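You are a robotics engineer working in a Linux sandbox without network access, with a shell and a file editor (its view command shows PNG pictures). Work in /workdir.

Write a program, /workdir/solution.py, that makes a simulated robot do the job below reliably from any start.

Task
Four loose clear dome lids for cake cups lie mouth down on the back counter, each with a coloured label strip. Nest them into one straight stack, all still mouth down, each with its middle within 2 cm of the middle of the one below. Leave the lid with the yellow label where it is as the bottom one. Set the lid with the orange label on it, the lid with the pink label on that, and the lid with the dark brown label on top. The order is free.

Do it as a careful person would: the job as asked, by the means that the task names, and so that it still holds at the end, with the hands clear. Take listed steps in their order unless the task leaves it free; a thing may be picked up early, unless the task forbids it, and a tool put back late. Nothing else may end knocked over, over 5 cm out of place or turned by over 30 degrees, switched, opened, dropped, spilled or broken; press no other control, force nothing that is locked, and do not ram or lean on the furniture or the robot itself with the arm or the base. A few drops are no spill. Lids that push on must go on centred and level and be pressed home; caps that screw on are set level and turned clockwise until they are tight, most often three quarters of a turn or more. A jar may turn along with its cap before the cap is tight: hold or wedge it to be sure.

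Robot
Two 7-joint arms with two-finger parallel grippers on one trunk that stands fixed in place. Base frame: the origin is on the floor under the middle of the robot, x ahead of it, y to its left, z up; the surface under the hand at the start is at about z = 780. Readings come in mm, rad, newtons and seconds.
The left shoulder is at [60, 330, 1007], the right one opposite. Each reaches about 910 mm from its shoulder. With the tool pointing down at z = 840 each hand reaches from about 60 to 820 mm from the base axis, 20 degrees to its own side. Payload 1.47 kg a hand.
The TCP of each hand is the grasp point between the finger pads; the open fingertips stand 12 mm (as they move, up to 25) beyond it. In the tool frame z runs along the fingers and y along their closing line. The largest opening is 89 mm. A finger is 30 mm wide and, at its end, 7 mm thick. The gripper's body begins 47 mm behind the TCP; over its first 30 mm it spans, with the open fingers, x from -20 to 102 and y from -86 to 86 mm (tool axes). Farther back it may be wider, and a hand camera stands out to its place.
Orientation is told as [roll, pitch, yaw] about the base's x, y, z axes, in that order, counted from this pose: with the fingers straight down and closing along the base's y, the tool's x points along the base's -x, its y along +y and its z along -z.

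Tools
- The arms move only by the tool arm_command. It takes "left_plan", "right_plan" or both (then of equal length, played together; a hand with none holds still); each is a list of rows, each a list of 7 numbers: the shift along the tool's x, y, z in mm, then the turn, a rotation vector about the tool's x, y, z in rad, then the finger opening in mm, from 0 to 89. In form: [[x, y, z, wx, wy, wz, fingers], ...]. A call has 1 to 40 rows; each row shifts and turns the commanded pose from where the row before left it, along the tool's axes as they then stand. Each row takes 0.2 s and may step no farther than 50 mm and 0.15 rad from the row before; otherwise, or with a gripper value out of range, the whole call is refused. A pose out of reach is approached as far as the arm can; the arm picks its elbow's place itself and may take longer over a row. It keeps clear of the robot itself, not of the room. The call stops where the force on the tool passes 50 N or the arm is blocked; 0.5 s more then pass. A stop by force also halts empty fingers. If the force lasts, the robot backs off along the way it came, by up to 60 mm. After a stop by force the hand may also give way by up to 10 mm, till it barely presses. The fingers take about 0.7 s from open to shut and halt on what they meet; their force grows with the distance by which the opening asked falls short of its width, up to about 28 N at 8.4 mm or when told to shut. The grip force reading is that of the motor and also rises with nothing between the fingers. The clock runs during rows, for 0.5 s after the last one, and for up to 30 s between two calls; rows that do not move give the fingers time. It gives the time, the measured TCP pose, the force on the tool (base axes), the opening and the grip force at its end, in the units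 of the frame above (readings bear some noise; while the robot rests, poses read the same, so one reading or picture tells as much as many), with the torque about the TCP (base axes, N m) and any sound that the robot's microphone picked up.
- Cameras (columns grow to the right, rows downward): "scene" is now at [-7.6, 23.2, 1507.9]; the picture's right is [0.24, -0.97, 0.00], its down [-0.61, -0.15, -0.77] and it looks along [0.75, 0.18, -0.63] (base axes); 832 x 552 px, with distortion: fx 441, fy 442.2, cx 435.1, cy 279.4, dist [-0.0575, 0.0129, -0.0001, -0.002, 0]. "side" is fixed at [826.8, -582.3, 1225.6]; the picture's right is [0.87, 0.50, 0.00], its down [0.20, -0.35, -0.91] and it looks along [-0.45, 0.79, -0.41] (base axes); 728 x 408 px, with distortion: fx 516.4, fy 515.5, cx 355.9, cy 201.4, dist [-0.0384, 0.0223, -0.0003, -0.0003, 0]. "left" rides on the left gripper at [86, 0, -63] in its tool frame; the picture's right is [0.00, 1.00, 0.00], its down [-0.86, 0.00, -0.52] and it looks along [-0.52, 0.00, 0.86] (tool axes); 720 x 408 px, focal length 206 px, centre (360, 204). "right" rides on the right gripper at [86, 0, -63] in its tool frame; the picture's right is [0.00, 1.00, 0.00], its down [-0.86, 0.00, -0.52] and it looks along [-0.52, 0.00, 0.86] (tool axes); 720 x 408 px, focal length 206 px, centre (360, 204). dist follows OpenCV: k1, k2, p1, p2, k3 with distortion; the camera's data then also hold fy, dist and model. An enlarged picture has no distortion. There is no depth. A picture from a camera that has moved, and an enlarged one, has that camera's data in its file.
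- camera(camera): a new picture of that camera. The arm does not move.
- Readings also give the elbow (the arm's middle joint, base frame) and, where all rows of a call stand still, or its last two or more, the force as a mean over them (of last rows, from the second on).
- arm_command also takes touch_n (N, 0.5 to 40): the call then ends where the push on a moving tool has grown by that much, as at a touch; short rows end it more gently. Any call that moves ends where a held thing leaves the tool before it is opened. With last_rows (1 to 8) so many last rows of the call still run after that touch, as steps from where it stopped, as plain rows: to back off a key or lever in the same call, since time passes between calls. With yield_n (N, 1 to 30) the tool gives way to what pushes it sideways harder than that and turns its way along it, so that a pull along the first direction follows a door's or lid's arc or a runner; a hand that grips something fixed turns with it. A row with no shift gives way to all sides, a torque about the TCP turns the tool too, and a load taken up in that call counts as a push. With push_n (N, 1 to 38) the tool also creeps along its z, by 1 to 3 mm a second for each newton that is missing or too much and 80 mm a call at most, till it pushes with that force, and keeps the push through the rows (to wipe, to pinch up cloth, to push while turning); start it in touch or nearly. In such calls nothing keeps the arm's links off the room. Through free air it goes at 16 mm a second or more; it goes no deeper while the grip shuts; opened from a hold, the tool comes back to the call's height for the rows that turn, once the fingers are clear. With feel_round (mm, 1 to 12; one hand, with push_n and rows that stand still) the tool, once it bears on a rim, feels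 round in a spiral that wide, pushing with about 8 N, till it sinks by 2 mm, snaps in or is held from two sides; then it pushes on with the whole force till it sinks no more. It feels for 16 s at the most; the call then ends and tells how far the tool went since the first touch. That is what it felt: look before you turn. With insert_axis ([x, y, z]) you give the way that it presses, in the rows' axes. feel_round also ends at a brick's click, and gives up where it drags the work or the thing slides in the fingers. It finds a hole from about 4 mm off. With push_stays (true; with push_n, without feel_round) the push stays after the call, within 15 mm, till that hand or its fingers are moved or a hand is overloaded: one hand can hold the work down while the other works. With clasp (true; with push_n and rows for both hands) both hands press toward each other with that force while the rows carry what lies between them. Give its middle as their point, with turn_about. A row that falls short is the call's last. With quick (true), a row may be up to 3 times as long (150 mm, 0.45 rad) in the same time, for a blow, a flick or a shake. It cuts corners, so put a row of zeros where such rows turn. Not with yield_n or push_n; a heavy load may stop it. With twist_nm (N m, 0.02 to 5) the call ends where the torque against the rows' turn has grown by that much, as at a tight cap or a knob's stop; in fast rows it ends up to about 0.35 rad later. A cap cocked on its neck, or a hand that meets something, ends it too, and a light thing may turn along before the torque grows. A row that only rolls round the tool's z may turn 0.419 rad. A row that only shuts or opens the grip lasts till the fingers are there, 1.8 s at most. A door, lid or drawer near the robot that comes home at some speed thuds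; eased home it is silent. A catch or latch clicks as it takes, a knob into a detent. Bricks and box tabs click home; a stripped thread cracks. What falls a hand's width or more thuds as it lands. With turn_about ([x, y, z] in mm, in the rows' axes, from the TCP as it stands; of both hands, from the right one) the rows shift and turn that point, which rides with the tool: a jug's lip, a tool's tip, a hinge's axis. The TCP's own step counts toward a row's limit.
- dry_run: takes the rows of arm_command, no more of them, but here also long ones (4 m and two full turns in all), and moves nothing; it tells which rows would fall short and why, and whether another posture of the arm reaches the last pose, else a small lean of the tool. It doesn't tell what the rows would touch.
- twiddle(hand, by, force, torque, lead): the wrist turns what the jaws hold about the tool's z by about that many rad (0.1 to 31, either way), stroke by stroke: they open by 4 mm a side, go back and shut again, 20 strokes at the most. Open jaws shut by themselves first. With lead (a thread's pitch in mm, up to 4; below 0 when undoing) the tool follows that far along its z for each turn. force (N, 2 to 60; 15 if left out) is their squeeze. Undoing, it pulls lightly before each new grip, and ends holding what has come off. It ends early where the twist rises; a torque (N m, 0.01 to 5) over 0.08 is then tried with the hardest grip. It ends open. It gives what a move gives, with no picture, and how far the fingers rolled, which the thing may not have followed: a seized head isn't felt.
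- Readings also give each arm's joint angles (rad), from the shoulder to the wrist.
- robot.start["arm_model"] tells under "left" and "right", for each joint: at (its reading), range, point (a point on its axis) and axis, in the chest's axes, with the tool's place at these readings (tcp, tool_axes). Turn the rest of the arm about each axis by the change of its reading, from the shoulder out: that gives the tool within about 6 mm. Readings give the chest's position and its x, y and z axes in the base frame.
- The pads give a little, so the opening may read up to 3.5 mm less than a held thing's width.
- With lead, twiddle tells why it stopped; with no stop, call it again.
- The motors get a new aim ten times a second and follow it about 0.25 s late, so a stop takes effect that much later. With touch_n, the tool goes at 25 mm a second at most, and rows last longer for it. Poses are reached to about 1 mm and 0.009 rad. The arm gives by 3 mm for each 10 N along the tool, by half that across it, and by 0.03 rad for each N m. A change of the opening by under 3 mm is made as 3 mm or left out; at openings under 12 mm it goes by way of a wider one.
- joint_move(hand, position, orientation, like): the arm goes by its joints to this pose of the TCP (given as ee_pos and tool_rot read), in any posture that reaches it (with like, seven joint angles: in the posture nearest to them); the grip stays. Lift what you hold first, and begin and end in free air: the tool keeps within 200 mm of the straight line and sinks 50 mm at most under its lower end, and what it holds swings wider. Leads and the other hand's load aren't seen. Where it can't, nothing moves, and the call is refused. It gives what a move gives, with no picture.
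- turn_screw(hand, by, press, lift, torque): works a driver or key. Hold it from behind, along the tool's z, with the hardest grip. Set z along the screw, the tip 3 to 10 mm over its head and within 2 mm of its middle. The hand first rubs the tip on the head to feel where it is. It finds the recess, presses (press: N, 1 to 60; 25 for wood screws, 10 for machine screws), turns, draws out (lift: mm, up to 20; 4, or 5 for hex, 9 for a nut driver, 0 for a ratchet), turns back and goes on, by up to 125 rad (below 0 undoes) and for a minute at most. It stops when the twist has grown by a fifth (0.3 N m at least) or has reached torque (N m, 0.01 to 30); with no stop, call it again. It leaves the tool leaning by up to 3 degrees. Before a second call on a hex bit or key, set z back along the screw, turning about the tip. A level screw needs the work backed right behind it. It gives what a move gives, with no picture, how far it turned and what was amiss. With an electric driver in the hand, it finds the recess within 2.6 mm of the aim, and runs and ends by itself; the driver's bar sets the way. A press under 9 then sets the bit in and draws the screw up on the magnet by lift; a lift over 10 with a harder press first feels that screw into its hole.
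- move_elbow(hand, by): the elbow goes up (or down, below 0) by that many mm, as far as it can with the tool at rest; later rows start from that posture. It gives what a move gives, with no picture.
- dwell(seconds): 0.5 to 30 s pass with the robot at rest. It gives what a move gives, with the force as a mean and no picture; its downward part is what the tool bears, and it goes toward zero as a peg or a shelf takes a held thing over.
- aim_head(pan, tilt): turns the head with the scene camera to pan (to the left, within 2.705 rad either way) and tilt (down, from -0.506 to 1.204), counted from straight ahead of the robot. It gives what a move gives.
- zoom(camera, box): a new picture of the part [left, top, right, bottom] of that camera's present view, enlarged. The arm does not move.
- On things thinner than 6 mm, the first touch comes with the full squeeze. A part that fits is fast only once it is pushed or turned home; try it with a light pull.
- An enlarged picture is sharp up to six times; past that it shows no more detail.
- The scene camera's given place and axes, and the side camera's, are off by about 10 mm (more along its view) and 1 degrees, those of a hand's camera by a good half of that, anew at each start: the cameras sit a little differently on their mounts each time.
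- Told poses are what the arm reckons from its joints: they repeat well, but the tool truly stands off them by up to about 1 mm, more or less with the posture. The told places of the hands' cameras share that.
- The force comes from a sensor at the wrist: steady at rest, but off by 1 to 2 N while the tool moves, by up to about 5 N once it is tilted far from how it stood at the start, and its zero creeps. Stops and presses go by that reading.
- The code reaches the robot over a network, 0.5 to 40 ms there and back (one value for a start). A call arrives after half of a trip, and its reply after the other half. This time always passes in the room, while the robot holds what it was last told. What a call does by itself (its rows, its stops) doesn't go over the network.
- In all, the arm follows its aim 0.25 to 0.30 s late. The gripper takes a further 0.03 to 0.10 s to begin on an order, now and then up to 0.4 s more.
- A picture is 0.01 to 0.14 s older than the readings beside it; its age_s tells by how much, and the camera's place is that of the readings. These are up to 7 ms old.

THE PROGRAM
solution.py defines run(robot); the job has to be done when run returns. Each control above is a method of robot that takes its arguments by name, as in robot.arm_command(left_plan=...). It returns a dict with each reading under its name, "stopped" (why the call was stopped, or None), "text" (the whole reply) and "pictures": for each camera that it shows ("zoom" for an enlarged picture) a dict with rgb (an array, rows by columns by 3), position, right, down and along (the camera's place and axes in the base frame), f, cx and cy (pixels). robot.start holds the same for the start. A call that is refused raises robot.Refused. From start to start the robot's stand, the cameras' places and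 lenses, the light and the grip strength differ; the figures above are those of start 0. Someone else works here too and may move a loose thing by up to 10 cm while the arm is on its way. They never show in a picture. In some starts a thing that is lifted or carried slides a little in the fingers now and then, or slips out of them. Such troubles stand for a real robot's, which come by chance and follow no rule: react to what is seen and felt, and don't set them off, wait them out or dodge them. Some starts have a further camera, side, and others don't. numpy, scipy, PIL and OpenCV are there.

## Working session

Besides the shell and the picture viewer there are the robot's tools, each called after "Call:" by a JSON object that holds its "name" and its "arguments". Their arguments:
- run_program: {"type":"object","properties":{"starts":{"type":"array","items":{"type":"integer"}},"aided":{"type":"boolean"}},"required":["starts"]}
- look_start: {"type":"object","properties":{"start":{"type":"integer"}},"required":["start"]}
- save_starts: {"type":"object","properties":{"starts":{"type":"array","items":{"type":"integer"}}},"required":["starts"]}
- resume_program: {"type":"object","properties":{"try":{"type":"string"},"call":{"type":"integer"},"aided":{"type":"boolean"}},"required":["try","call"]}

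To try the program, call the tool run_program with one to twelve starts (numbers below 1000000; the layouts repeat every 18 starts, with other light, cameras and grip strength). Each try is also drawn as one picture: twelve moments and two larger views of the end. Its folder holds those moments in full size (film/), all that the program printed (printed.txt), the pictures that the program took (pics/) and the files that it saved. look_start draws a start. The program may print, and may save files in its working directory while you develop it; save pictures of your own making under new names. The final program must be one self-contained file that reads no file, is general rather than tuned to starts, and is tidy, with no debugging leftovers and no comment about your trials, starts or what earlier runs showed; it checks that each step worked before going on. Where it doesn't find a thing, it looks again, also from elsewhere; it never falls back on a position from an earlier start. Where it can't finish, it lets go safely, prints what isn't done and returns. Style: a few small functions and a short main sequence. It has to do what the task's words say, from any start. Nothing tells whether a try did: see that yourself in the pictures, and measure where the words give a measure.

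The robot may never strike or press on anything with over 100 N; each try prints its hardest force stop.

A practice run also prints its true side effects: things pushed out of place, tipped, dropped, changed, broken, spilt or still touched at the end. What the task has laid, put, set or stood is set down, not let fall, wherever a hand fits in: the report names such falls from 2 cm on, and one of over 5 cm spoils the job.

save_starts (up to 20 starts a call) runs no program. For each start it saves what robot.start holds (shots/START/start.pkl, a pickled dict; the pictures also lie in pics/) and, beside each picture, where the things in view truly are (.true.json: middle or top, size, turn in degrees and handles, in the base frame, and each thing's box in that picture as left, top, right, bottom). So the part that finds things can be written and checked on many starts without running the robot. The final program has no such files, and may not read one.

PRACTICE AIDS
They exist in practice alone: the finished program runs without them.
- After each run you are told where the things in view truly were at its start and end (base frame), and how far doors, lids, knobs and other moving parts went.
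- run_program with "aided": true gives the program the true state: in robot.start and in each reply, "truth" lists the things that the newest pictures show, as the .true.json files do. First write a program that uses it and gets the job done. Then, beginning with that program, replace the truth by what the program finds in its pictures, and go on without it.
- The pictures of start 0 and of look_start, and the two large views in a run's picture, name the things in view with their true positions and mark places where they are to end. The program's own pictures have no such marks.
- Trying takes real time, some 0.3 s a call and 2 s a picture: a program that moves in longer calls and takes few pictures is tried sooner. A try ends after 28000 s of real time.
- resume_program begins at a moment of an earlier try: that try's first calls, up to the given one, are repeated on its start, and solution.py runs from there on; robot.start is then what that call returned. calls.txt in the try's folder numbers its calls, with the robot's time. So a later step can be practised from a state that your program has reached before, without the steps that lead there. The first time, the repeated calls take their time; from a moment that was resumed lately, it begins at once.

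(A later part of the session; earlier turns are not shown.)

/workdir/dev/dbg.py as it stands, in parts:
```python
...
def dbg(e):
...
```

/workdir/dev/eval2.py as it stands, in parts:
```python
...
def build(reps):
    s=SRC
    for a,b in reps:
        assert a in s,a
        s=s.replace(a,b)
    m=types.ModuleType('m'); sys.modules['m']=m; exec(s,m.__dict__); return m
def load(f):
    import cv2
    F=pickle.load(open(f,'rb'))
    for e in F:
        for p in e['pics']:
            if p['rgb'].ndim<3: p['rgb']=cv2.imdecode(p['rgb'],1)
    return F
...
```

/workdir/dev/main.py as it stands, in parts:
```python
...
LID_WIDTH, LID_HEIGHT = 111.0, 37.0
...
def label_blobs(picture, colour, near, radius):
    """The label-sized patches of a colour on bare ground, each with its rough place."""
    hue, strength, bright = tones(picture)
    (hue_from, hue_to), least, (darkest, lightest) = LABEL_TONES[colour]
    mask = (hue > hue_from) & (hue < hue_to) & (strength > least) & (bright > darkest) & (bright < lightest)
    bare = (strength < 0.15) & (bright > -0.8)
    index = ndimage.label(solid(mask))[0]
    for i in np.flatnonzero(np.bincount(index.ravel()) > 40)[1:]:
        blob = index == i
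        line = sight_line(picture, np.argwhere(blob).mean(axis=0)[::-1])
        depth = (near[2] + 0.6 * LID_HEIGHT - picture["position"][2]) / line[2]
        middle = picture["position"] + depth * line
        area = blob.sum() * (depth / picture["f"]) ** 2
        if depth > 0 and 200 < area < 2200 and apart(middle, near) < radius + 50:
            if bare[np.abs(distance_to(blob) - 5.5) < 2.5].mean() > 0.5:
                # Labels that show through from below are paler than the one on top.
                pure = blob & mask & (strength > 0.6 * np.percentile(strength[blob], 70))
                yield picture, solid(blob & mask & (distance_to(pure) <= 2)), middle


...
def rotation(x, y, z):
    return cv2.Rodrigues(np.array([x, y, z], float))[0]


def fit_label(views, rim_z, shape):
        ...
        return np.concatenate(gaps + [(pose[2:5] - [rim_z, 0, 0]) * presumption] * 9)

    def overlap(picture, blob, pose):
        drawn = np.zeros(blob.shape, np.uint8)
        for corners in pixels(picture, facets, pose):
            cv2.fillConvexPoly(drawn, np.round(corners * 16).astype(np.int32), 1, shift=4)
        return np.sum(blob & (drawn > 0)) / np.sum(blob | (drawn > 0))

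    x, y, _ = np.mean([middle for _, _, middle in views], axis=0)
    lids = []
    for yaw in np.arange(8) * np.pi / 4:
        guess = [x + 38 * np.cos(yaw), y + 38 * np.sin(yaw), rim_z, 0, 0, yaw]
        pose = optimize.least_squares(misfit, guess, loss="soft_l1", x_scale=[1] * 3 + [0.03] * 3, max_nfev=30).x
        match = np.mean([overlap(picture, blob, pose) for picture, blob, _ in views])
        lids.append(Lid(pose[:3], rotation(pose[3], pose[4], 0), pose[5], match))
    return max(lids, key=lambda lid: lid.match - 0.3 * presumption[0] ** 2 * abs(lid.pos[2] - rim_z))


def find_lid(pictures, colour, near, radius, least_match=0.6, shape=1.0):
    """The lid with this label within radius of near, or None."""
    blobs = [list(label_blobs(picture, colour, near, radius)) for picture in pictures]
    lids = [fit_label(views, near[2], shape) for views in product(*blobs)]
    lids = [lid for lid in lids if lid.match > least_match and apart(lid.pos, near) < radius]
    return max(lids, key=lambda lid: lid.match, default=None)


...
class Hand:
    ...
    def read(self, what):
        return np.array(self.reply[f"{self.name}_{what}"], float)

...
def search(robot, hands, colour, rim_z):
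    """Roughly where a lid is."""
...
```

```bash
cd /workdir && cat dev/log.py && cat dev/eval2.py && cat dev/dbg.py && cat dev/stats.py
```

```text
# ---- development logging
_run, _find = run, find_lid
_NAMES = dict(yellow='confetti', orange='carrot', pink='straw', brown='smores')
_T = {}
_FAULTS = 1
class _Proxy:
    def __init__(s, robot): s._r = robot; s.start = robot.start; s.Refused = robot.Refused; s.n = 0; s.note(robot.start)
    def note(s, r):
        ch = []
        for o in r.get('truth', []):
            for c, n in _NAMES.items():
                if n in o['name']:
                    v = (o['centre'][0], o['centre'][1], o['centre'][2] - 18, o['yaw'] + 90, o['tilt'])
                    if c not in _T or max(abs(np.array(v) - _T[c])) > 1.5: ch.append(f'{c}:{tuple(int(k) for k in v)}'); _T[c] = v
                    _T[c + '_now'] = v
        return ' '.join(ch)
    def __getattr__(s, name):
        f = getattr(s._r, name)
        def call(**kw):
            r = f(**kw); s.n += 1
            ch = s.note(r)
            h = 'left' if 'left_plan' in kw else 'right' if 'right_plan' in kw else kw.get('hand')
            if h and name != 'dry_run':
                st = (r['stopped'] or '').replace('the force on the tool changed by as much as was asked', 'TOUCH').replace("; the commanded pose now lies on the row's line, as far along as the tool got", '')
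                print(f"{s.n} t{r['time']} {name[:5]} {h[0]} {r[h+'_ee_pos']} op{r[h+'_opening']} gf{r[h+'_grip_force']} Fz{r[h+'_ft_force'][2]} {st[:90]} {ch}")
            else: print(s.n, name, kw.get('camera', ''), ch)
            return r
        return call
def find_lid(pictures, colour, near, radius, **k):
    lid = _find(pictures, colour, near, radius, **k)
    t = _T.get(colour + '_now')
    kind = 'two' if len(pictures) == 2 else 'search' if radius > 400 else 'held' if 'shape' in k else 'side'
    if lid is None: print('   FIND', kind, colour, None, t)
    else: print('   FIND', kind, colour, lid.pos.round(1), 'tilt', round(lid.tilt, 1), 'm', round(lid.match, 2), '' if t is None else f'ERR {(lid.pos + 18.5 * (lid.axis - UP) - t[:3]).round(1)} true tilt {t[4]}')
    _SAVE.append(dict(pics=[dict(p, rgb=cv2.imencode('.png', p['rgb'])[1]) for p in pictures], colour=colour, args=[np.array(near), radius], kw=k, kind=kind, truth=t, got=None if lid is None else tuple(lid)))
    return lid
_SAVE = []
def _announce(name):
    f = globals()[name]
    def g(*a, **k):
        print('>', name); return f(*a, **k)
    globals()[name] = g
_set_on, _done = set_on, {}
def set_on(hand, stack):
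    level, top = stack.count, stack.top
    if _done.get(level, 0) >= _FAULTS: return _set_on(hand, stack)
    _done[level] = _done.get(level, 0) + 1
    z = top[2] + LID_HEIGHT + 8 + HOLD; side = np.sign(hand.pos[1] - top[1])
    d = _RNG[0].choice([6, 10, 16, 25, 40, 60, 80, 100]); a = side * np.pi / 2 + _RNG[0].uniform(-1, 1) * (np.pi if d < 20 else 0.4)
    hand.move(hand.at(z), top + [d * np.cos(a), d * np.sin(a), z - top[2]], step=30); hand.set_fingers(OPEN)
    raise Setback(f'FAULT d{d} dir{np.degrees(a):.0f} -> rel{(np.array(_T[ORDER[level] + "_now"][:3]) - _T["yellow_now"][:3]).astype(int)} tilt{_T[ORDER[level] + "_now"][4]}')
_RNG = []
for _n in ('straighten', 'lift_off', 'set_on'): _announce(_n)
_cal = Hand.calibrate
def _calibrate(self):
    _cal(self); print('   CAL', self.name, self.camera_error.round(1))
Hand.calibrate = _calibrate
def run(robot):
    import pickle
    import contextlib
    _RNG.append(np.random.default_rng(int(abs(robot.start['pictures']['scene']['position'][0]) * 1000)))
    try:
        with open('log.txt', 'w') as f, contextlib.redirect_stdout(f):
            try: _run(_Proxy(robot))
            except Exception:
                import traceback; traceback.print_exc(file=f); raise
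    finally: pickle.dump(_SAVE[:48], open('finds.pkl', 'wb'))
    print(' / '.join(l.strip().replace("hand's move ended early: stopped in", '')[:90] for l in open('log.txt') if not l[0].isdigit() and not l.startswith('   ')))
"""Offline re-evaluation of saved finds with source variants."""
import pickle,sys,glob,types,numpy as np,os
os.environ['OMP_NUM_THREADS']='1'
from multiprocessing import Pool
from collections import defaultdict
SRC=open('dev/main.py').read()
def build(reps):
    s=SRC
    for a,b in reps:
        assert a in s,a
        s=s.replace(a,b)
    m=types.ModuleType('m'); sys.modules['m']=m; exec(s,m.__dict__); return m
def load(f):
    import cv2
    F=pickle.load(open(f,'rb'))
    for e in F:
        for p in e['pics']:
            if p['rgb'].ndim<3: p['rgb']=cv2.imdecode(p['rgb'],1)
    return F
def work(a):
    f,reps,level,only=a; M=build(reps); out=[]
    for i,e in enumerate(load(f)):
        t=e['truth']
        if t is None or only and e['colour'] not in only: continue
        if level:
            if e['kind']=='search': continue
            for p in e['pics']:
                g=max(1,level/np.percentile(p['rgb'].max(2),75)); p['rgb']=np.clip(p['rgb']*float(g),0,255).astype(np.uint8)
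        lid=M.find_lid(e['pics'],e['colour'],*e['args'],**e['kw'])
        key=(e['kind'],e['colour'],'up' if t[2]>787 else 'lone')
        out.append((key,None if lid is None else np.r_[lid.pos+18.5*(lid.axis-M.UP)-t[:3],lid.tilt-t[4],lid.match],f.split('/')[1]+':'+str(i)))
    return out
def report(name,reps,files,level=0,only=None):
    with Pool() as p: R=sum(p.map(work,[(f,reps,level,only) for f in files]),[])
    D=defaultdict(list); miss=[]
    for k,v,w in R:
        if v is None: miss.append((k,w))
        else: D[k].append(v)
    print('==',name,'missed',len(miss),'of',len(R),[k[0]+' '+w[4:] for k,w in miss[:6]])
    np.set_printoptions(precision=1,suppress=True,sign=' ',floatmode='fixed')
    for k in sorted(D):
        v=np.array(D[k]); print(f'  {" ".join(k):20s} n{len(v):3d} mean',v[:,:4].mean(0),'sd',v[:,:4].std(0),'max',abs(v[:,:4]).max(0),'m>=%.2f'%v[:,4].min())
import sys, pickle, numpy as np, cv2
sys.path.insert(0,'dev')
import main as M
from eval2 import load
from PIL import Image
def dbg(e):
    out=[]
    for pic in e.get('pics') or [e['pic']]:
        rgb=pic['rgb'].copy()
        hue,st,br=M.tones(pic)
        (h0,h1),least,(d,l)=M.LABEL_TONES[e['colour']]
        mask=(hue>h0)&(hue<h1)&(st>least)&(br>d)&(br<l)
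        v=rgb.copy(); v[mask]=(0,255,0)
        for _,b,_ in M.label_blobs(pic,e['colour'],e['args'][0],e['args'][1]): v[b]=(0,0,255)
        t=e['truth']
        c=M.project(pic,np.array(t[:3])+[-30,0,20]).astype(int) if t is not None else np.array([360,200])
        w=50 if e['args'][1]>400 else 150
        for im in (rgb,v):
            im=cv2.copyMakeBorder(im,600,600,600,600,cv2.BORDER_CONSTANT)[c[1]+600-w:c[1]+600+w,c[0]+600-w:c[0]+600+w]
            out.append(cv2.resize(im,(300,300),interpolation=cv2.INTER_NEAREST))
    return out
if __name__=='__main__':
    ims=[]
    for a in sys.argv[1:]:
        r,i=a.split(':'); ims+=dbg(load(f'runs/{r}/finds.pkl')[int(i)])
    while len(ims)%4: ims.append(ims[0]*0)
    Image.fromarray(np.vstack([np.hstack(ims[i:i+4]) for i in range(0,len(ims),4)])).save('/tmp/dbg.png')
import re,glob,sys,numpy as np
from collections import defaultdict
D=defaultdict(list)
for f in sorted(sum((glob.glob(f'runs/{a}*/log.txt') for a in sys.argv[1:]),[])):
    k=-1
    for l in open(f):
        if 'FIND' not in l: continue
        k+=1
        m=re.search(r'FIND (\w+) (\w+) \[(.*)\] tilt ([\d.]+) m ([\d.]+) ERR \[(.*)\] true tilt (\d+)',l)
        if not m: print('MISS',f[5:-8]+':'+str(k),l.strip()[:90]); continue
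        e=[float(v) for v in m[6].split()]; z=float(m[3].split()[2])-e[2]
        D[m[1],m[2],'tilt' if int(m[7])>2 else 'up' if z>787 else 'lone'].append(e+[float(m[4])-int(m[7]),float(m[5])])
np.set_printoptions(precision=1,suppress=True,sign=' ',floatmode='fixed')
for k in sorted(D):
    v=np.array(D[k]); print(f'{" ".join(k):19s} n{len(v):3d} mean',v[:,:4].mean(0),'sd',v[:,:4].std(0),'max',abs(v[:,:4]).max(0),'m>=%.2f'%v[:,4].min())
```

```bash
cd /workdir && ls runs/035_start27*/ && grep -n "FIND\|Setback" runs/035_start27*/log.txt | cut -c1-170 | tail -45
```

```text
calls.txt
film
film.png
finds.pkl
log.txt
pics
printed.txt
solution.py
27:   FIND two orange [491.3 184.4 780.1] tilt 1.1 m 0.97 ERR [ 0.7 -0.5  0.1] true tilt 0
40:Setback: FAULT d40 dir80 -> rel[11 11 17] tilt19
45:   FIND search orange [523.4   8.  779.7] tilt 0.0 m 0.76 ERR [ 24.4  13.  -17.3] true tilt 18
51:   FIND two orange [495.5  -9.3 796.4] tilt 20.1 m 0.96 ERR [ 0.9  0.4 -1.7] true tilt 18
56:   FIND two orange [4.924e+02 3.000e-01 7.941e+02] tilt 18.8 m 0.9 ERR [-1.2  7.8 -3.9] true tilt 18
64:Setback: the left hand's move ended early: stopped in row 3 (left hand): the held thing left the tool; the commanded pose is now the measured one
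69:   FIND search orange [514.8  14.6 782.8] tilt 0.1 m 0.79 ERR [ 19.8   8.6 -13.2] true tilt 14
75:   FIND two orange [493.7   2.4 796.1] tilt 14.4 m 0.97 ERR [ 0.9  0.4 -0.5] true tilt 14
88:   FIND two orange [489.8  -3.9 792.3] tilt 2.0 m 0.97 ERR [ 0.5  1.1 -1.7] true tilt 0
93:   FIND search pink [ 501.8 -221.4  780.9] tilt 0.0 m 0.92 ERR [12.8 -6.4  0.9] true tilt 0
102:   FIND two pink [ 489.8 -214.5  780.4] tilt 0.7 m 0.97 ERR [0.9 0.3 0.4] true tilt 0
107:   FIND two orange [489.4  -4.3 792. ] tilt 2.7 m 0.96 ERR [ 0.3  0.6 -2. ] true tilt 0
112:   FIND two pink [ 490.  -214.5  780. ] tilt 1.1 m 0.97 ERR [1.3 0.3 0. ] true tilt 0
125:Setback: FAULT d25 dir-69 -> rel[ 10 -25  26] tilt35
130:   FIND search pink [530.8 -59.6 781.8] tilt 0.0 m 0.73 ERR [ 30.8 -30.6 -24.2] true tilt 34
136:   FIND two pink None (500.0, -29.0, 806.0, -5.0, 34)
141:   FIND two pink [494.8 -19.5 807.4] tilt 35.5 m 0.94 ERR [-0.4 -0.1 -2.1] true tilt 34
146:   FIND two pink [495.7 -19.6 809.2] tilt 34.6 m 0.92 ERR [-0.1 -0.3 -0.1] true tilt 34
164:   FIND two pink [ 490.6 -213.8  780.8] tilt 0.5 m 0.97 ERR [0.7 0.  0.8] true tilt 0
169:   FIND two orange [488.2  -3.6 792.2] tilt 2.4 m 0.96 ERR [ 0.9 -0.4 -1.9] true tilt 0
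174:   FIND two pink [ 490.7 -213.9  780.3] tilt 0.7 m 0.98 ERR [ 0.9 -0.   0.3] true tilt 0
186:   FIND held pink [ 485.9 -125.   822.5] tilt 0.0 m 0.96 ERR [-0.1 -1.   1.5] true tilt 0
188:   FIND side orange [489.   -1.5 794.1] tilt 0.5 m 0.94 ERR [1.1 1.4 0.1] true tilt 0
200:   FIND two pink [488.2  -3.2 806.3] tilt 2.1 m 0.96 ERR [ 0.9 -0.1 -0.7] true tilt 0
205:   FIND search brown [664.1  83.8 780.2] tilt 0.0 m 0.89 ERR [24.1 -0.2  0.2] true tilt 0
211:   FIND two brown [640.9  83.8 782. ] tilt 0.3 m 0.95 ERR [ 0.8 -0.2  2. ] true tilt 0
216:   FIND two pink [488.3  -2.6 806.8] tilt 1.9 m 0.95 ERR [ 0.9  0.5 -0.2] true tilt 0
221:   FIND two brown [640.9  84.8 780.7] tilt 0.4 m 0.96 ERR [1.  0.7 0.7] true tilt 0
234:Setback: FAULT d6 dir245 -> rel[ 0 -2 42] tilt3
239:   FIND search brown [530.8  -4.5 779.4] tilt 0.0 m 0.84 ERR [ 42.8  -1.5 -41.6] true tilt 0
245:   FIND two brown None (488.0, -3.0, 821.0, 2.0, 0)
250:   FIND two brown None (488.0, -3.0, 821.0, 2.0, 0)
251:Setback: the brown lid is not where it was
256:   FIND search brown [530.6  -3.  781. ] tilt 0.0 m 0.85 ERR [ 42.6   0.  -40. ] true tilt 0
262:   FIND two brown None (488.0, -3.0, 821.0, 2.0, 0)
267:   FIND two brown None (488.0, -3.0, 821.0, 2.0, 0)
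268:Setback: the brown lid is not where it was
273:   FIND search brown [529.7  -4.2 780.9] tilt 0.0 m 0.84 ERR [ 41.7  -1.2 -40.1] true tilt 0
279:   FIND two brown None (488.0, -3.0, 821.0, 2.0, 0)
284:   FIND two brown None (488.0, -3.0, 821.0, 2.0, 0)
285:Setback: the brown lid is not where it was
290:   FIND search brown [529.9  -2.9 781.7] tilt 0.0 m 0.86 ERR [ 41.9   0.1 -39.3] true tilt 0
296:   FIND two brown None (488.0, -3.0, 821.0, 2.0, 0)
301:   FIND two brown [4.891e+02 5.000e-01 8.210e+02] tilt 2.6 m 0.85 ERR [ 1.2  2.6 -0. ] true tilt 0
306:   FIND two brown [ 4.882e+02 -8.000e-01  8.197e+02] tilt 3.0 m 0.9 ERR [ 1.   1.7 -1.4] true tilt 0
```

```bash
cd /workdir && ls runs | tail -12 && python dev/dbg.py 035_start27:30 035_start27:31 035_start27:33 035_start27:34
```

```text
033_start75
034_start0
035_start18
035_start19
035_start20
035_start21
035_start22
035_start23
035_start25
035_start27
035_start33
035_start35
```

View /tmp/dbg.png

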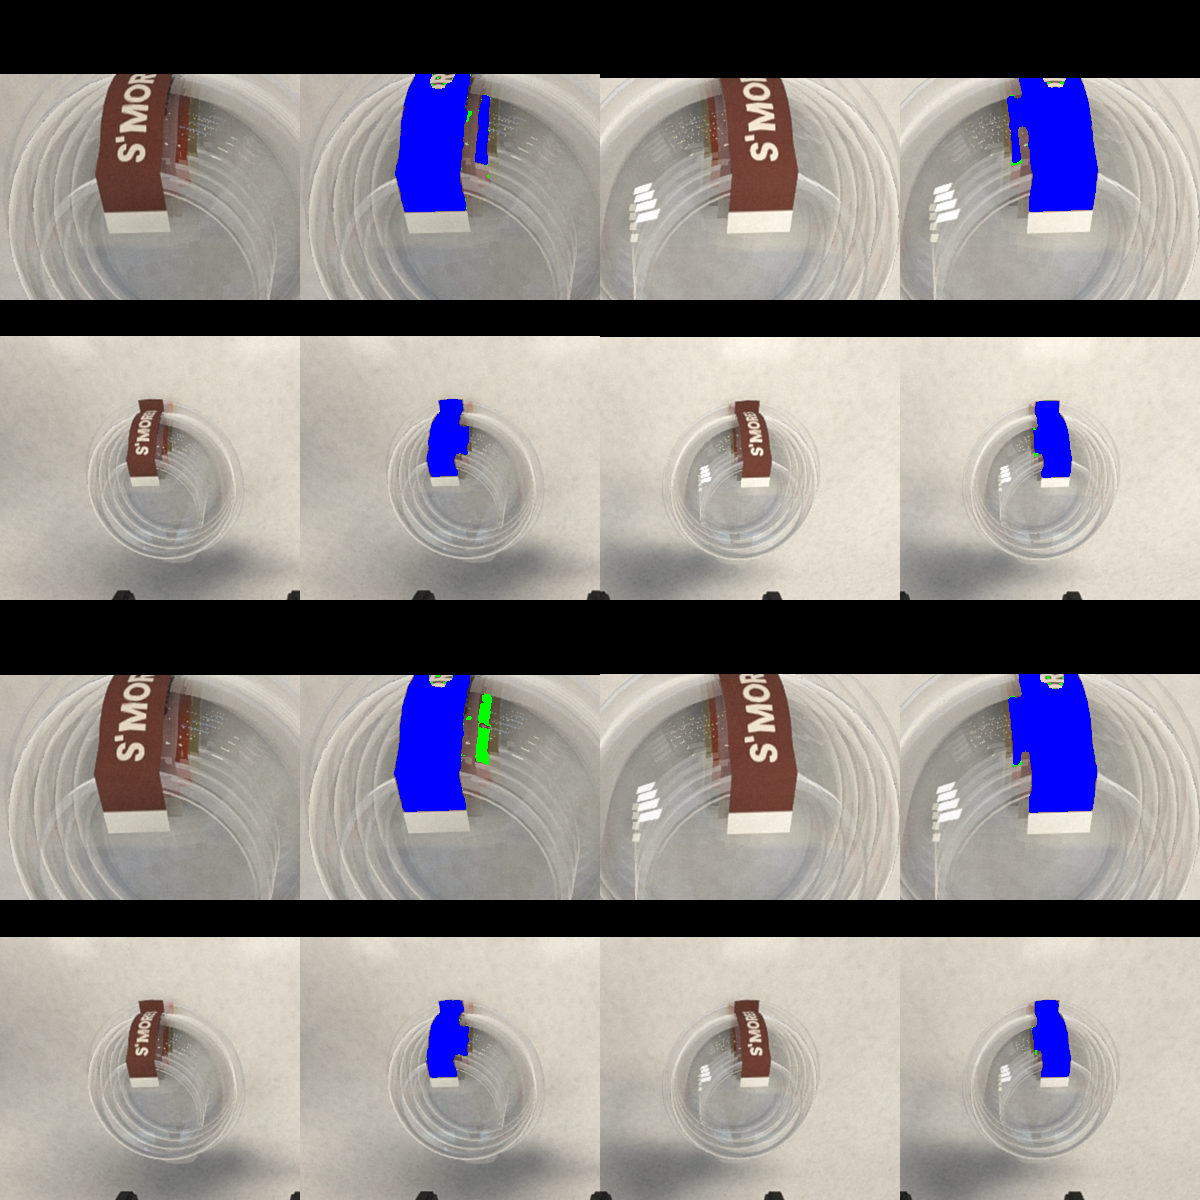

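```bash
cd /workdir && python dev/dbg.py 035_start25:17 035_start25:18 035_start35:35 035_start35:36 035_start19:27 && python - <<'E'
from PIL import Image
im=Image.open('/tmp/dbg.png'); im.resize((im.width*3//4,im.height*3//4)).save('/tmp/dbg.png')
E
```

```text
(no output)
```

View /tmp/dbg.png

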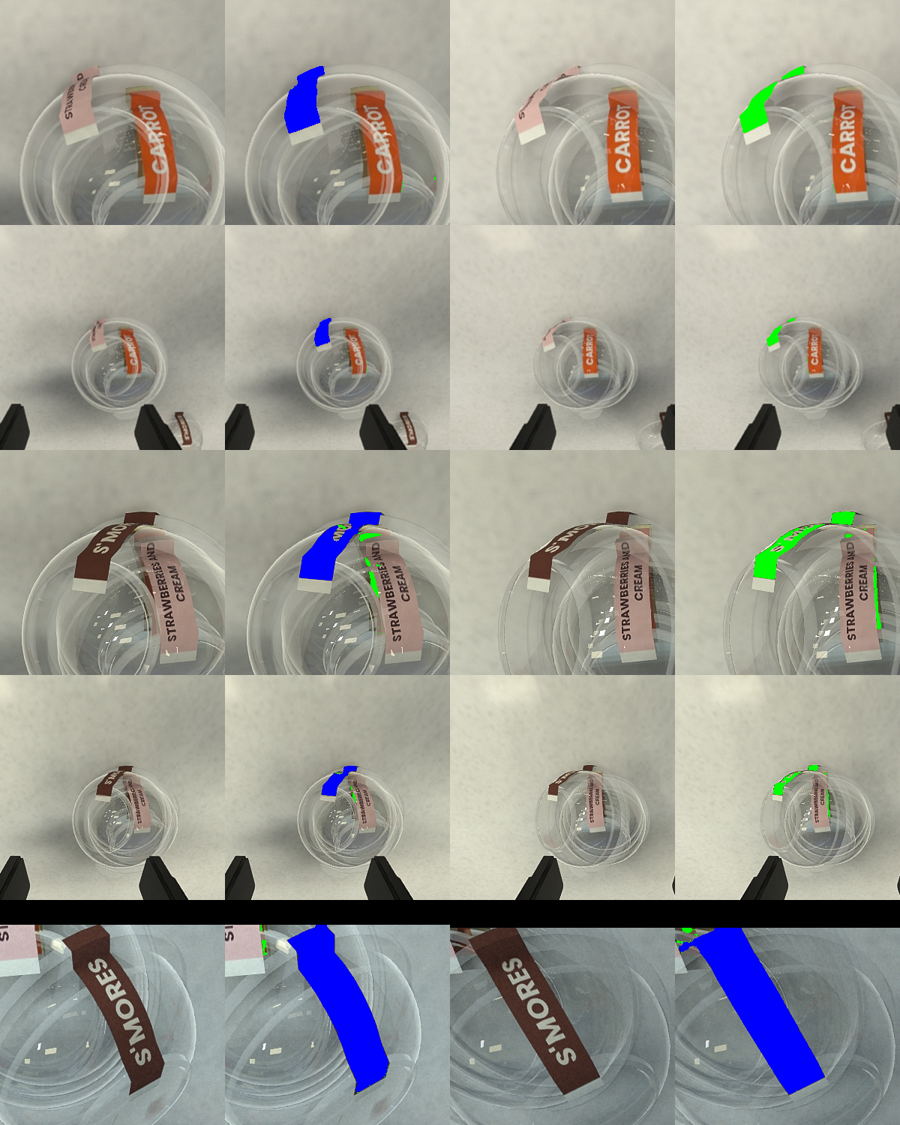

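```bash
cd /workdir && cat > dev/collect.py <<'E'
import glob,pickle,numpy as np
C=[]
for f in sorted(glob.glob('runs/0[23]*/finds.pkl')):
    try: F=pickle.load(open(f,'rb'))
    except Exception as e: continue
    for i,e in enumerate(F):
        if isinstance(e,dict) and e.get('kind')=='two' and 'kw' in e and e.get('truth') is not None and len(e['args'])==2:
            t=e['truth']
            if t[4]>4 or abs(e['args'][0][2]-t[2])>10:
                e['name']=f.split('/')[1]+':'+str(i); C.append(e)
print(len(C),sorted(set(e['name'][:3] for e in C)))
pickle.dump(C,open('dev/hard.pkl','wb'))
E
python dev/collect.py; ls -la dev/hard.pkl
cat > dev/hard.py <<'E'
import sys,pickle,numpy as np,cv2,time
sys.path.insert(0,'dev')
from eval2 import build
from multiprocessing import Pool
C=pickle.load(open('dev/hard.pkl','rb'))
def work(a):
    reps,i=a; M=build(reps); e=C[i]
    pics=[dict(p,rgb=cv2.imdecode(p['rgb'],1) if p['rgb'].ndim<3 else p['rgb']) for p in e['pics']]
    t0=time.time(); lid=M.find_lid(pics,e['colour'],*e['args'],least_match=0.3); t=e['truth']
    return e['name'],e['colour'],t[4],int(pics[0]['f']),None if lid is None else np.r_[lid.pos+18.5*(lid.axis-M.UP)-t[:3],lid.tilt-t[4],lid.match],time.time()-t0
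def rep(name,reps,show=True,thr=.75):
    with Pool() as p: R=p.map(work,[(reps,i) for i in range(len(C))])
    np.set_printoptions(precision=2,suppress=True)
    good=lambda v: v is not None and abs(v[:3]).max()<5 and abs(v[3])<5
    acc=[r for r in R if r[4] is not None and r[4][4]>thr]
    print('==',name,'n',len(R),'accepted',len(acc),'acc&good',sum(good(r[4]) for r in acc),'good',sum(good(r[4]) for r in R),'t %.1f'%np.mean([r[5] for r in R]))
    if show:
        for r in R:
            if not(good(r[4]) and r[4][4]>thr): print('  ',*r[:5])
if __name__=='__main__': rep('now',[])
E
python dev/hard.py
```

```text
102 ['023', '033', '035']
-rw-r--r-- 1 agent agent 82019660 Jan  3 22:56 dev/hard.pkl
== now n 102 accepted 67 acc&good 51 good 51 t 0.2
   035_start19:27 brown 44 463 None
   035_start19:28 brown 44 205 None
   035_start19:31 brown 44 463 [-0.87  2.28  3.69 -7.27  0.91]
   035_start19:32 brown 44 463 [-1.29  3.17  2.56 -7.11  0.91]
   035_start19:33 brown 44 463 [-0.05  2.08  3.55 -6.47  0.91]
   035_start19:34 brown 44 463 [ 0.06  2.18  3.83 -7.01  0.91]
   035_start19:35 brown 44 463 [-0.11  2.43  3.49 -6.77  0.91]
   035_start19:36 brown 44 463 [ 0.28  2.24  3.14 -6.98  0.91]
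   035_start19:39 brown 44 463 [-0.13  2.28  3.3  -6.79  0.91]
   035_start19:40 brown 44 463 [-0.39  2.43  3.24 -6.38  0.91]
   035_start19:41 brown 44 463 [-0.05  2.94  2.91 -7.57  0.91]
   035_start19:42 brown 44 463 [-0.15  2.73  2.99 -7.29  0.91]
   035_start19:43 brown 44 463 [-0.13  2.17  3.68 -6.8   0.91]
   035_start19:44 brown 44 463 [-0.03  2.51  2.98 -6.85  0.91]
   035_start19:46 brown 44 463 [-42.22 -19.43 -12.93  28.69   0.84]
   035_start19:47 brown 44 463 [-0.74  1.3   2.03 -5.1   0.91]
   035_start22:21 pink 33 463 [-35.9  -40.72  -1.52 -13.81   0.48]
   035_start22:22 pink 33 205 [ 0.02 -6.61 -1.69 -4.56  0.81]
   035_start23:14 pink 21 463 [-29.93  37.55  34.17  11.07   0.37]
   035_start23:15 pink 21 205 None
   035_start23:34 brown 180 463 None
   035_start23:35 brown 180 205 None
   035_start23:40 brown 180 463 None
   035_start23:41 brown 180 205 None
   035_start23:46 brown 180 463 None
   035_start23:47 brown 180 205 None
   035_start25:17 pink 36 463 None
   035_start25:18 pink 36 205 None
   035_start25:25 pink 36 463 None
   035_start25:26 pink 36 205 None
   035_start25:33 pink 36 463 None
   035_start25:34 pink 36 205 None
   035_start25:41 pink 36 463 None
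   035_start25:42 pink 36 205 None
   035_start27:7 orange 18 463 [-1.19  7.82 -3.9   0.84  0.9 ]
   035_start27:16 pink 34 463 [-4.32 12.75 10.3  20.27  0.63]
   035_start27:30 brown 0 463 None
   035_start27:31 brown 0 205 [-71.27   1.91  -8.75  13.26   0.38]
   035_start27:33 brown 0 463 [  0.1   -7.   -29.74  19.25   0.52]
   035_start27:34 brown 0 205 [-14.55 -33.66  -5.1   30.39   0.37]
   035_start27:36 brown 0 463 None
   035_start27:37 brown 0 205 [-74.9    1.34 -23.11   1.37   0.43]
   035_start27:39 brown 0 463 [-13.41 -37.75  -1.59  35.37   0.38]
   035_start35:35 brown 46 463 None
   035_start35:36 brown 46 205 None
   035_start35:39 brown 46 463 None
   035_start35:40 brown 46 205 None
   035_start35:42 brown 46 463 [ -2.14 -18.83 -18.31 -21.67   0.63]
   035_start35:43 brown 46 205 [-0.11 -1.88 12.36  1.39  0.61]
   035_start35:46 brown 46 463 None
   035_start35:47 brown 46 205 None
```

```bash
cd /workdir && cp dev/main.py dev/main_v3.py && cat > /tmp/t1.py <<'E'
import sys; sys.path.insert(0,'dev')
from hard import *
old='''    x, y, _ = np.mean([middle for _, _, middle in views], axis=0)
    lids = []
    for yaw in np.arange(8) * np.pi / 4:
        guess = [x + 38 * np.cos(yaw), y + 38 * np.sin(yaw), rim_z, 0, 0, yaw]
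'''
def new(rolls): return f'''    middle, rolls = views[0][2], [0.0]
    if len(views) == 2:
        (eye, line), (other_eye, other_line) = [(p["position"], m - p["position"]) for p, _, m in views]
        middle = eye + line * np.linalg.norm(other_eye - eye) / np.linalg.norm(line - other_line)
        rolls = {rolls}
    lids = []
    for yaw, roll in product(np.arange(8) * np.pi / 4, rolls):
        lean = roll * np.array([np.cos(yaw), np.sin(yaw)])
        guess = np.r_[middle - rotation(*lean, 0) @ rotation(0, 0, yaw) @ [-38, 0, 0.6 * LID_HEIGHT], lean, yaw]
'''
if __name__=='__main__':
    rep('tri',[(old,new([0.0]))],False)
    rep('tri+area',[(old,new([0.0])),('200 < area','80 < area')],False)
    rep('tri+area+roll',[(old,new([0.0,-.6,.6])),('200 < area','80 < area')])
    rep('tri+area+roll+d1',[(old,new([0.0,-.6,.6])),('200 < area','80 < area'),('(pure) <= 2','(pure) <= 1')],False)
E
python /tmp/t1.py
```

```text
== tri n 102 accepted 81 acc&good 67 good 67 t 0.2
== tri+area n 102 accepted 81 acc&good 67 good 68 t 0.3
== tri+area+roll n 102 accepted 81 acc&good 68 good 70 t 0.5
   035_start19:31 brown 44 463 [-0.83  2.28  3.78 -7.34  0.91]
   035_start19:32 brown 44 463 [-1.16  2.32  2.48 -6.08  0.91]
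   035_start19:33 brown 44 463 [-0.36  2.53  3.16 -6.67  0.91]
   035_start19:34 brown 44 463 [-0.35  2.5   3.09 -6.58  0.91]
   035_start19:35 brown 44 463 [-0.21  2.32  3.36 -6.46  0.91]
   035_start19:36 brown 44 463 [ 0.19  2.33  3.   -6.98  0.91]
   035_start19:39 brown 44 463 [-0.07  2.21  3.42 -6.83  0.91]
   035_start19:40 brown 44 463 [-0.16  2.34  3.61 -6.54  0.91]
   035_start19:41 brown 44 463 [ 0.19  2.05  3.31 -6.85  0.91]
   035_start19:42 brown 44 463 [-0.29  2.2   2.67 -6.49  0.91]
   035_start19:43 brown 44 463 [ 0.07  1.97  4.02 -6.83  0.91]
   035_start19:44 brown 44 463 [-0.01  2.47  3.   -6.84  0.91]
   035_start19:47 brown 44 463 [-0.65  1.25  2.17 -5.2   0.91]
   035_start23:34 brown 180 463 None
   035_start23:35 brown 180 205 None
   035_start23:40 brown 180 463 None
   035_start23:41 brown 180 205 None
   035_start23:46 brown 180 463 None
   035_start23:47 brown 180 205 None
   035_start25:17 pink 36 463 [-0.76 -0.28  5.05 -0.39  0.7 ]
   035_start25:18 pink 36 205 [-0.49 -3.56  8.56  2.92  0.6 ]
   035_start25:25 pink 36 463 [-0.51 -0.54  4.   -0.05  0.71]
   035_start25:26 pink 36 205 [ 1.14 -7.07  6.17  1.69  0.63]
   035_start25:33 pink 36 463 [-0.75 -1.35  5.89  0.54  0.69]
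   035_start25:34 pink 36 205 [ 0.04 -3.28  5.83  0.4   0.65]
   035_start25:41 pink 36 463 [-0.38 -0.95  3.87 -0.86  0.72]
   035_start25:42 pink 36 205 [-1.52 -0.89  8.68  3.52  0.62]
   035_start35:35 brown 46 463 [ 0.57  1.37  6.61 -5.61  0.58]
   035_start35:36 brown 46 205 [-6.94 12.03 14.3  -2.8   0.52]
   035_start35:39 brown 46 463 [ 0.71  1.03  5.77 -5.47  0.58]
   035_start35:40 brown 46 205 [-6.52 11.68 13.19 -2.75  0.51]
   035_start35:43 brown 46 205 [ 0.56 -3.83  9.07 -1.91  0.69]
   035_start35:46 brown 46 463 [ 0.39  1.28  6.99 -4.87  0.58]
   035_start35:47 brown 46 205 [-0.25 -2.48 11.96 -4.51  0.55]
== tri+area+roll+d1 n 102 accepted 81 acc&good 69 good 71 t 0.4
```

```bash
cd /workdir && for s in 18 20; do echo == $s; grep -n -m1 -B8 -A8 "out of reach" runs/035_start$s/log.txt | cut -c1-190; done; echo; grep -n -A12 "lift_off" runs/035_start19/log.txt | sed -n '28,70p' | cut -c1-190; python dev/dbg.py 035_start19:31 035_start19:47
```

```text
== 18
95-77 t94.3 arm_c l [582.3, 2.0, 905.7] op78.4 gf0.2 Fz-0.2  
96-78 zoom left 
97-79 t95.8 arm_c l [582.1, 72.1, 905.3] op78.4 gf0.1 Fz-0.3  
98-80 zoom left 
99-   FIND two pink [568.2  56.6 810.6] tilt 32.6 m 0.92 ERR [ 0.4 -1.2 -0.3] true tilt 34
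100-> lift_off
101-81 t97.7 arm_c l [600.1, 28.3, 911.9] op78.4 gf0.1 Fz0.9  
102-82 t98.5 arm_c l [600.2, 28.3, 912.0] op78.4 gf0.0 Fz0.8  
103:Setback: the left hand's move ended early: out of reach
104-83 t99.4 arm_c l [599.0, 29.7, 920.7] op78.4 gf0.1 Fz0.7  
105-Setback: the left hand's move ended early: out of reach
106-84 t100.2 arm_c l [595.9, 31.1, 927.5] op78.4 gf0.1 Fz0.4  
107-Setback: the left hand's move ended early: out of reach
108-85 t101.2 arm_c l [594.0, 31.6, 937.4] op78.4 gf0.1 Fz0.8  
109-86 t104.3 joint l [379.9, 399.9, 999.7] op78.4 gf0.0 Fz0.4  
110-87 aim_head  
111-88 zoom scene 
== 20
154-127 t148.8 arm_c l [511.2, -65.4, 905.2] op77.5 gf0.0 Fz0.4  
155-128 zoom left 
156-129 t150.2 arm_c l [508.7, 6.2, 904.8] op77.5 gf0.0 Fz0.0  
157-130 zoom left 
158-   FIND two pink [516.8  -1.  807. ] tilt 30.4 m 0.93 ERR [ 0.3 -3.2 -3.5] true tilt 33
159-> lift_off
160-131 t152.1 arm_c l [526.6, -58.9, 914.1] op77.5 gf0.0 Fz-0.2  
161-132 t152.9 arm_c l [526.4, -58.7, 913.8] op77.5 gf0.0 Fz-0.2  
162:Setback: the left hand's move ended early: out of reach
163-133 t153.9 arm_c l [525.7, -57.9, 923.0] op77.5 gf0.0 Fz-0.2  
164-Setback: the left hand's move ended early: out of reach
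165-134 t154.8 arm_c l [524.6, -56.6, 928.5] op77.5 gf0.0 Fz0.0  
166-Setback: the left hand's move ended early: out of reach
167-135 t156.1 arm_c l [522.8, -55.3, 938.6] op77.5 gf0.1 Fz-0.4  
168-136 t159.2 joint l [380.3, 400.3, 999.9] op77.5 gf0.0 Fz0.4  
169-137 aim_head  
170-138 zoom scene 

--
264:> lift_off
265-216 t260.8 arm_c l [539.0, 82.9, 876.8] op77.8 gf0.1 Fz-0.4  
266-217 t262.3 arm_c l [531.7, 74.3, 864.7] op77.8 gf0.1 Fz0.0  
267-218 t264.3 arm_c l [532.0, 74.7, 864.7] op55.4 gf0.1 Fz-0.1  
268-219 t265.1 arm_c l [532.0, 74.7, 864.7] op55.4 gf0.0 Fz-0.2  
269-220 t266.6 arm_c l [539.4, 83.9, 879.4] op55.4 gf0.1 Fz-0.2  
270-221 t267.6 arm_c l [539.3, 84.0, 879.3] op46.4 gf0.1 Fz-0.3  
271-222 t268.8 arm_c l [539.3, 84.0, 879.3] op77.8 gf0.1 Fz-0.3  
272-223 t269.8 arm_c l [538.6, 83.9, 905.0] op77.8 gf0.1 Fz-0.2  
273-224 t272.0 arm_c l [515.1, 11.3, 904.9] op77.8 gf0.0 Fz-0.5  
274-225 zoom left 
275-226 t273.5 arm_c l [514.6, 81.7, 905.1] op77.8 gf0.1 Fz-0.3  
276-227 zoom left 
--
278:> lift_off
279-228 t276.0 arm_c l [538.3, 82.9, 877.5] op77.8 gf0.0 Fz-0.1  
280-229 t277.4 arm_c l [531.9, 73.8, 865.3] op77.8 gf0.0 Fz-0.2  
281-230 t279.7 arm_c l [532.5, 74.4, 865.4] op55.4 gf0.1 Fz-0.3  
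282-231 t280.5 arm_c l [532.5, 74.4, 865.4] op55.4 gf0.1 Fz-0.2  
283-232 t281.9 arm_c l [538.5, 84.1, 880.6] op55.4 gf0.0 Fz-0.2  
284-233 t282.9 arm_c l [537.5, 84.0, 879.5] op46.4 gf0.0 Fz-0.1  
285-234 t284.1 arm_c l [537.6, 84.0, 879.5] op77.8 gf0.0 Fz-0.1  
286-235 t285.1 arm_c l [537.7, 84.3, 905.6] op77.8 gf0.0 Fz-0.1  
287-236 t287.3 arm_c l [516.1, 11.3, 905.1] op77.8 gf0.0 Fz-0.4  
288-237 zoom left 
289-238 t288.8 arm_c l [514.9, 82.5, 905.1] op77.8 gf0.0 Fz-0.2  
290-239 zoom left 
--
292:> lift_off
293-240 t291.3 arm_c l [538.0, 82.6, 877.5] op77.8 gf0.0 Fz0.0  
294-241 t292.7 arm_c l [531.7, 75.1, 864.1] op77.8 gf0.0 Fz-0.5  
295-242 t294.7 arm_c l [532.2, 74.8, 864.3] op55.4 gf0.0 Fz-0.3  
296-243 t295.6 arm_c l [532.2, 74.8, 864.3] op55.4 gf0.1 Fz-0.3  
297-244 t297.0 arm_c l [538.8, 84.4, 879.1] op55.4 gf0.0 Fz-0.3  
298-245 t298.0 arm_c l [538.8, 84.4, 879.1] op46.4 gf0.0 Fz-0.2  
299-246 t299.2 arm_c l [538.8, 84.4, 879.1] op77.8 gf0.1 Fz-0.3  
300-247 t300.2 arm_c l [538.3, 84.4, 905.4] op77.8 gf0.0 Fz-0.4  
301-248 t302.4 arm_c l [515.6, 11.1, 904.8] op77.8 gf0.1 Fz-0.2  
302-249 zoom left 
303-250 t303.9 arm_c l [514.4, 82.4, 904.6] op77.8 gf0.0 Fz-0.3  
304-251 zoom left 
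--
```

View /tmp/dbg.png

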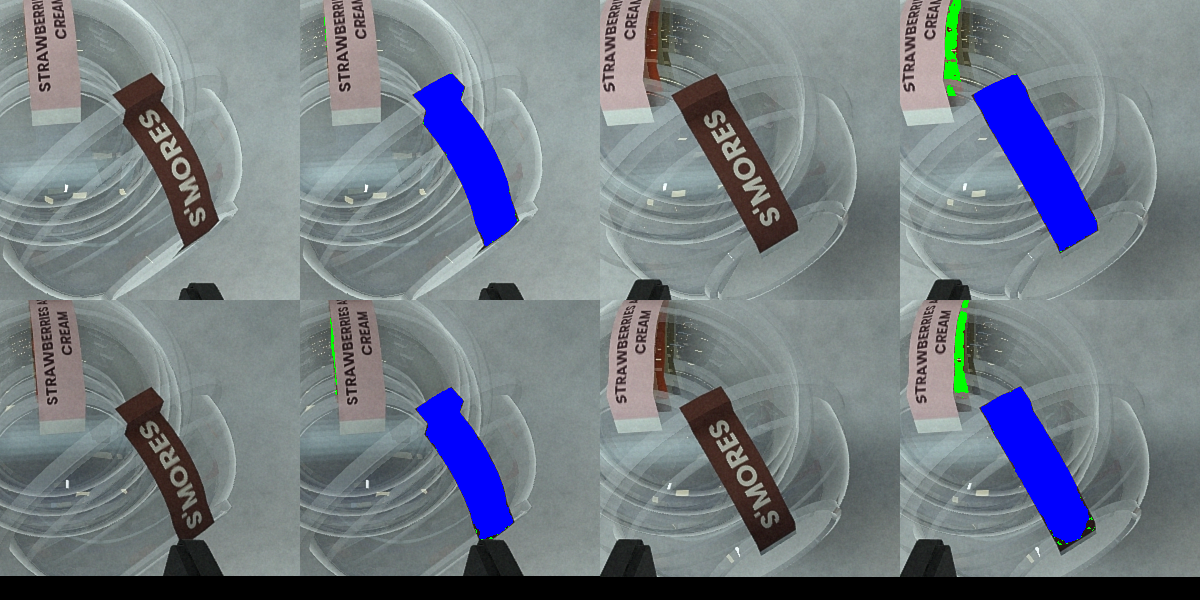

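```bash
cd /workdir && python - <<'E'
import glob,re
for f in sorted(glob.glob('runs/035*/log.txt')):
    L=open(f).read().split('\n'); n=0
    for i,l in enumerate(L):
        if l.startswith('> lift_off'):
            n+=1
            if n>5: break
            fi=re.search(r'tilt ([\d.]+) m ([\d.]+) ERR (\[.*\]) true tilt (\d+)',L[i-1])
            s=[]
            for k in range(1,7):
                m=re.search(r'op([\d.]+) gf([\d.]+) Fz([-\d.]+) (.{0,12})',L[i+k])
                if not m: s.append(L[i+k][-25:]); break
                if k>1: s.append(f'{m[1]}/{m[2]}/{m[3]}')
            print(f[9:16],fi.groups() if fi else '',' '.join(s))
E
```

```text
start18 ('32.6', '0.92', '[ 0.4 -1.2 -0.3]', '34') 78.4/0.0/0.8 ended early: out of reach
start18 ('33.1', '0.93', '[ 0.4 -0.8 -0. ]', '34') 78.4/0.0/0.7 ended early: out of reach
start18 ('34.1', '0.93', '[ 0.8 -0.3 -0.3]', '34') 78.4/0.0/0.6 ended early: out of reach
start18 ('32.9', '0.92', '[ 0.  -0.4  0.2]', '34') 78.4/0.1/0.7 ended early: out of reach
start19 ('36.7', '0.91', '[-0.9  2.3  3.7]', '44') 78.1/0.1/0.2 55.4/0.0/0.1 55.4/0.0/0.1 55.4/0.0/0.0 46.4/0.1/0.0
start19 ('36.9', '0.91', '[-1.3  3.2  2.6]', '44') 77.8/0.0/0.1 55.4/0.4/0.1 55.4/0.2/0.2 55.4/0.0/-0.1 46.4/0.1/-0.3
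start19 ('37.5', '0.91', '[-0.1  2.1  3.6]', '44') 77.8/0.1/0.0 55.4/0.1/-0.1 55.4/0.0/-0.2 55.4/0.1/-0.2 46.4/0.1/-0.3
start19 ('37.0', '0.91', '[0.1 2.2 3.8]', '44') 77.8/0.0/-0.2 55.4/0.1/-0.3 55.4/0.1/-0.2 55.4/0.0/-0.2 46.4/0.0/-0.1
start19 ('37.2', '0.91', '[-0.1  2.4  3.5]', '44') 77.8/0.0/-0.5 55.4/0.0/-0.3 55.4/0.1/-0.3 55.4/0.0/-0.3 46.4/0.0/-0.2
start20 ('25.0', '0.95', '[ 0.2 -0.4 -0.7]', '24') 77.5/0.2/0.4 56.9/2.7/1.6 54.8/3.5/1.2 54.4/1.8/0.2 49.9/8.9/0.2
start20 ('30.4', '0.93', '[ 0.3 -3.2 -3.5]', '33') 77.5/0.0/-0.2 ended early: out of reach
start20 ('33.1', '0.93', '[ 0.8 -1.4 -1.8]', '33') 77.5/0.0/0.1 ended early: out of reach
start20 ('30.1', '0.92', '[ 0.5 -3.4 -3.8]', '33') 77.5/0.2/0.0 ended early: out of reach
start20 ('32.7', '0.93', '[ 0.9 -1.4 -1.6]', '33') 77.5/0.0/-0.2 ended early: out of reach
start21 ('25.7', '0.95', '[-0.7  0.7 -2.4]', '24') 78.0/0.1/-0.7 57.2/3.0/2.6 56.4/6.1/4.1 55.1/1.8/-0.6 50.5/11.5/-0.3
start22 ('24.2', '0.97', '[-0.7 -0.9  0.2]', '24') 78.0/0.0/0.1 56.7/2.7/0.4 55.6/3.7/0.4 54.9/3.1/0.0 50.4/12.1/-0.1
start22 ('30.0', '0.88', '[-0.2 -4.4 -0.8]', '33') 77.5/0.0/0.5 55.9/1.1/3.2 53.6/2.0/3.8 53.3/0.0/0.2 47.3/0.2/0.2
start22 ('32.1', '0.95', '[-0.7 -1.3  0.2]', '33') 78.0/0.0/0.3 56.4/2.0/1.6 54.3/3.1/3.7 54.1/1.7/0.3 50.4/11.8/0.3
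start23 ('20.7', '0.93', '[ 0.4  2.3 -0.1]', '21') 77.7/0.0/0.2 55.9/0.8/2.7 52.2/2.7/4.1 54.8/0.0/0.1 46.6/0.1/0.1
start23 ('20.7', '0.93', '[ 1.   2.  -0.6]', '21') 77.7/0.0/0.0 57.4/2.9/1.5 57.4/7.1/3.9 54.8/1.7/-0.1 50.0/7.9/0.0
start27 ('18.8', '0.9', '[-1.2  7.8 -3.9]', '18') 77.5/0.1/0.3 57.4/2.7/7.8 55.1/2.5/8.4 54.0/0.1/0.2 77.9/0.0/0.2
start27 ('34.6', '0.92', '[-0.1 -0.3 -0.1]', '34') 77.5/0.1/-0.2 57.4/2.9/0.5 56.2/5.7/0.2 54.3/1.8/-0.5 50.2/8.6/-0.2
start33 ('22.4', '0.96', '[-0.3 -0.2 -0.7]', '23') 78.0/0.1/-0.2 55.6/0.1/0.6 55.6/0.1/0.4 55.6/0.1/-0.1 46.4/0.0/-0.2
start33 ('22.2', '0.96', '[-0.  -0.9 -1.2]', '23') 77.6/0.1/-0.1 55.6/0.8/1.0 55.2/5.4/2.6 55.2/3.0/-0.1 48.4/9.6/-0.1
start35 ('34.4', '0.95', '[ 0.6 -2.   0.7]', '35') 78.0/0.0/0.3 55.9/0.8/0.4 54.7/1.5/0.6 53.6/0.1/-0.2 77.5/0.0/-0.2
start35 ('32.8', '0.95', '[ 0.8 -1.  -0.1]', '33') 77.5/0.0/0.3 57.3/3.3/1.5 55.9/5.1/1.5 54.7/2.0/-0.3 50.8/9.6/-0.6
```

```bash
cd /workdir && python - <<'E'
import glob,json,numpy as np
rows=[]
for d in sorted(glob.glob('shots/*'),key=lambda s:int(s.split('/')[1])):
    fs=glob.glob(d+'/**/*scene*.true.json',recursive=True)
    if not fs: continue
    T=json.load(open(fs[0])); T=T if isinstance(T,list) else T.get('things',T)
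    P={}
    for o in T:
        for c,n in dict(Y='confetti',O='carrot',P='straw',B='smores').items():
            if n in o['name']: P[c]=o['centre'][:2]
    rows.append((d,P))
for d,P in rows[:18]:
    print(d,' '.join(f"{c}{tuple(int(k) for k in P[c])} L{np.hypot(P[c][0]-60,P[c][1]-330):.0f} R{np.hypot(P[c][0]-60,P[c][1]+330):.0f} |" for c in 'YOPB' if c in P))
print(len(rows),max(min(max(np.hypot(P[k][0]-60,P[k][1]-s) for k in ('Y',c)) for s in (330,-330)) for d,P in rows for c in 'OPB'))
E
```

```text
shots/0 Y(546, 84) L545 R638 | O(538, 284) L480 R778 | P(553, -116) L665 R537 | B(692, 190) L647 R818 |
shots/1 Y(492, 23) L530 R558 | O(477, 222) L431 R692 | P(508, -176) L676 R474 | B(634, 134) L607 R738 |
shots/2 Y(516, 26) L548 R579 | O(506, 225) L458 R712 | P(525, -174) L686 R490 | B(661, 133) L632 R759 |
shots/3 Y(563, 59) L571 R636 | O(565, 259) L510 R776 | P(561, -141) L688 R535 | B(714, 157) L676 R815 |
shots/4 Y(477, 20) L520 R544 | O(460, 219) L415 R679 | P(493, -180) L669 R458 | B(618, 132) L592 R724 |
shots/5 Y(544, 16) L577 R595 | O(545, 216) L498 R730 | P(543, -184) L705 R505 | B(695, 116) L670 R776 |
shots/6 Y(559, 74) L561 R642 | O(553, 274) L496 R780 | P(565, -126) L680 R545 | B(706, 178) L664 R822 |
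shots/7 Y(491, 23) L529 R557 | O(472, 223) L426 R690 | P(510, -176) L677 R476 | B(631, 137) L603 R738 |
shots/8 Y(497, 42) L523 R574 | O(492, 242) L441 R717 | P(501, -158) L658 R473 | B(645, 146) L613 R754 |
shots/9 Y(490, -15) L551 R533 | O(491, 185) L455 R672 | P(489, -215) L694 R444 | B(640, 84) L630 R713 |
shots/10 Y(507, 83) L511 R609 | O(490, 282) L433 R748 | P(525, -116) L644 R512 | B(648, 195) L603 R788 |
shots/11 Y(519, 38) L544 R588 | O(509, 238) L458 R724 | P(530, -161) L680 R499 | B(664, 146) L631 R769 |
shots/12 Y(514, 24) L547 R576 | O(506, 224) L458 R711 | P(523, -175) L685 R488 | B(660, 131) L632 R757 |
shots/13 Y(508, 34) L537 R577 | O(511, 234) L461 R722 | P(505, -165) L666 R475 | B(660, 132) L632 R757 |
shots/14 Y(537, 7) L576 R584 | O(538, 207) L494 R719 | P(536, -193) L707 R495 | B(688, 107) L666 R765 |
shots/15 Y(540, -37) L604 R562 | O(564, 161) L532 R704 | P(517, -236) L727 R467 | B(701, 44) L702 R742 |
shots/16 Y(534, 5) L575 R580 | O(536, 205) L492 R716 | P(532, -195) L706 R491 | B(685, 104) L665 R761 |
shots/17 Y(533, 104) L524 R642 | O(511, 302) L452 R776 | P(555, -95) L652 R548 | B(671, 219) L621 R821 |
78 701.9095383309732
```

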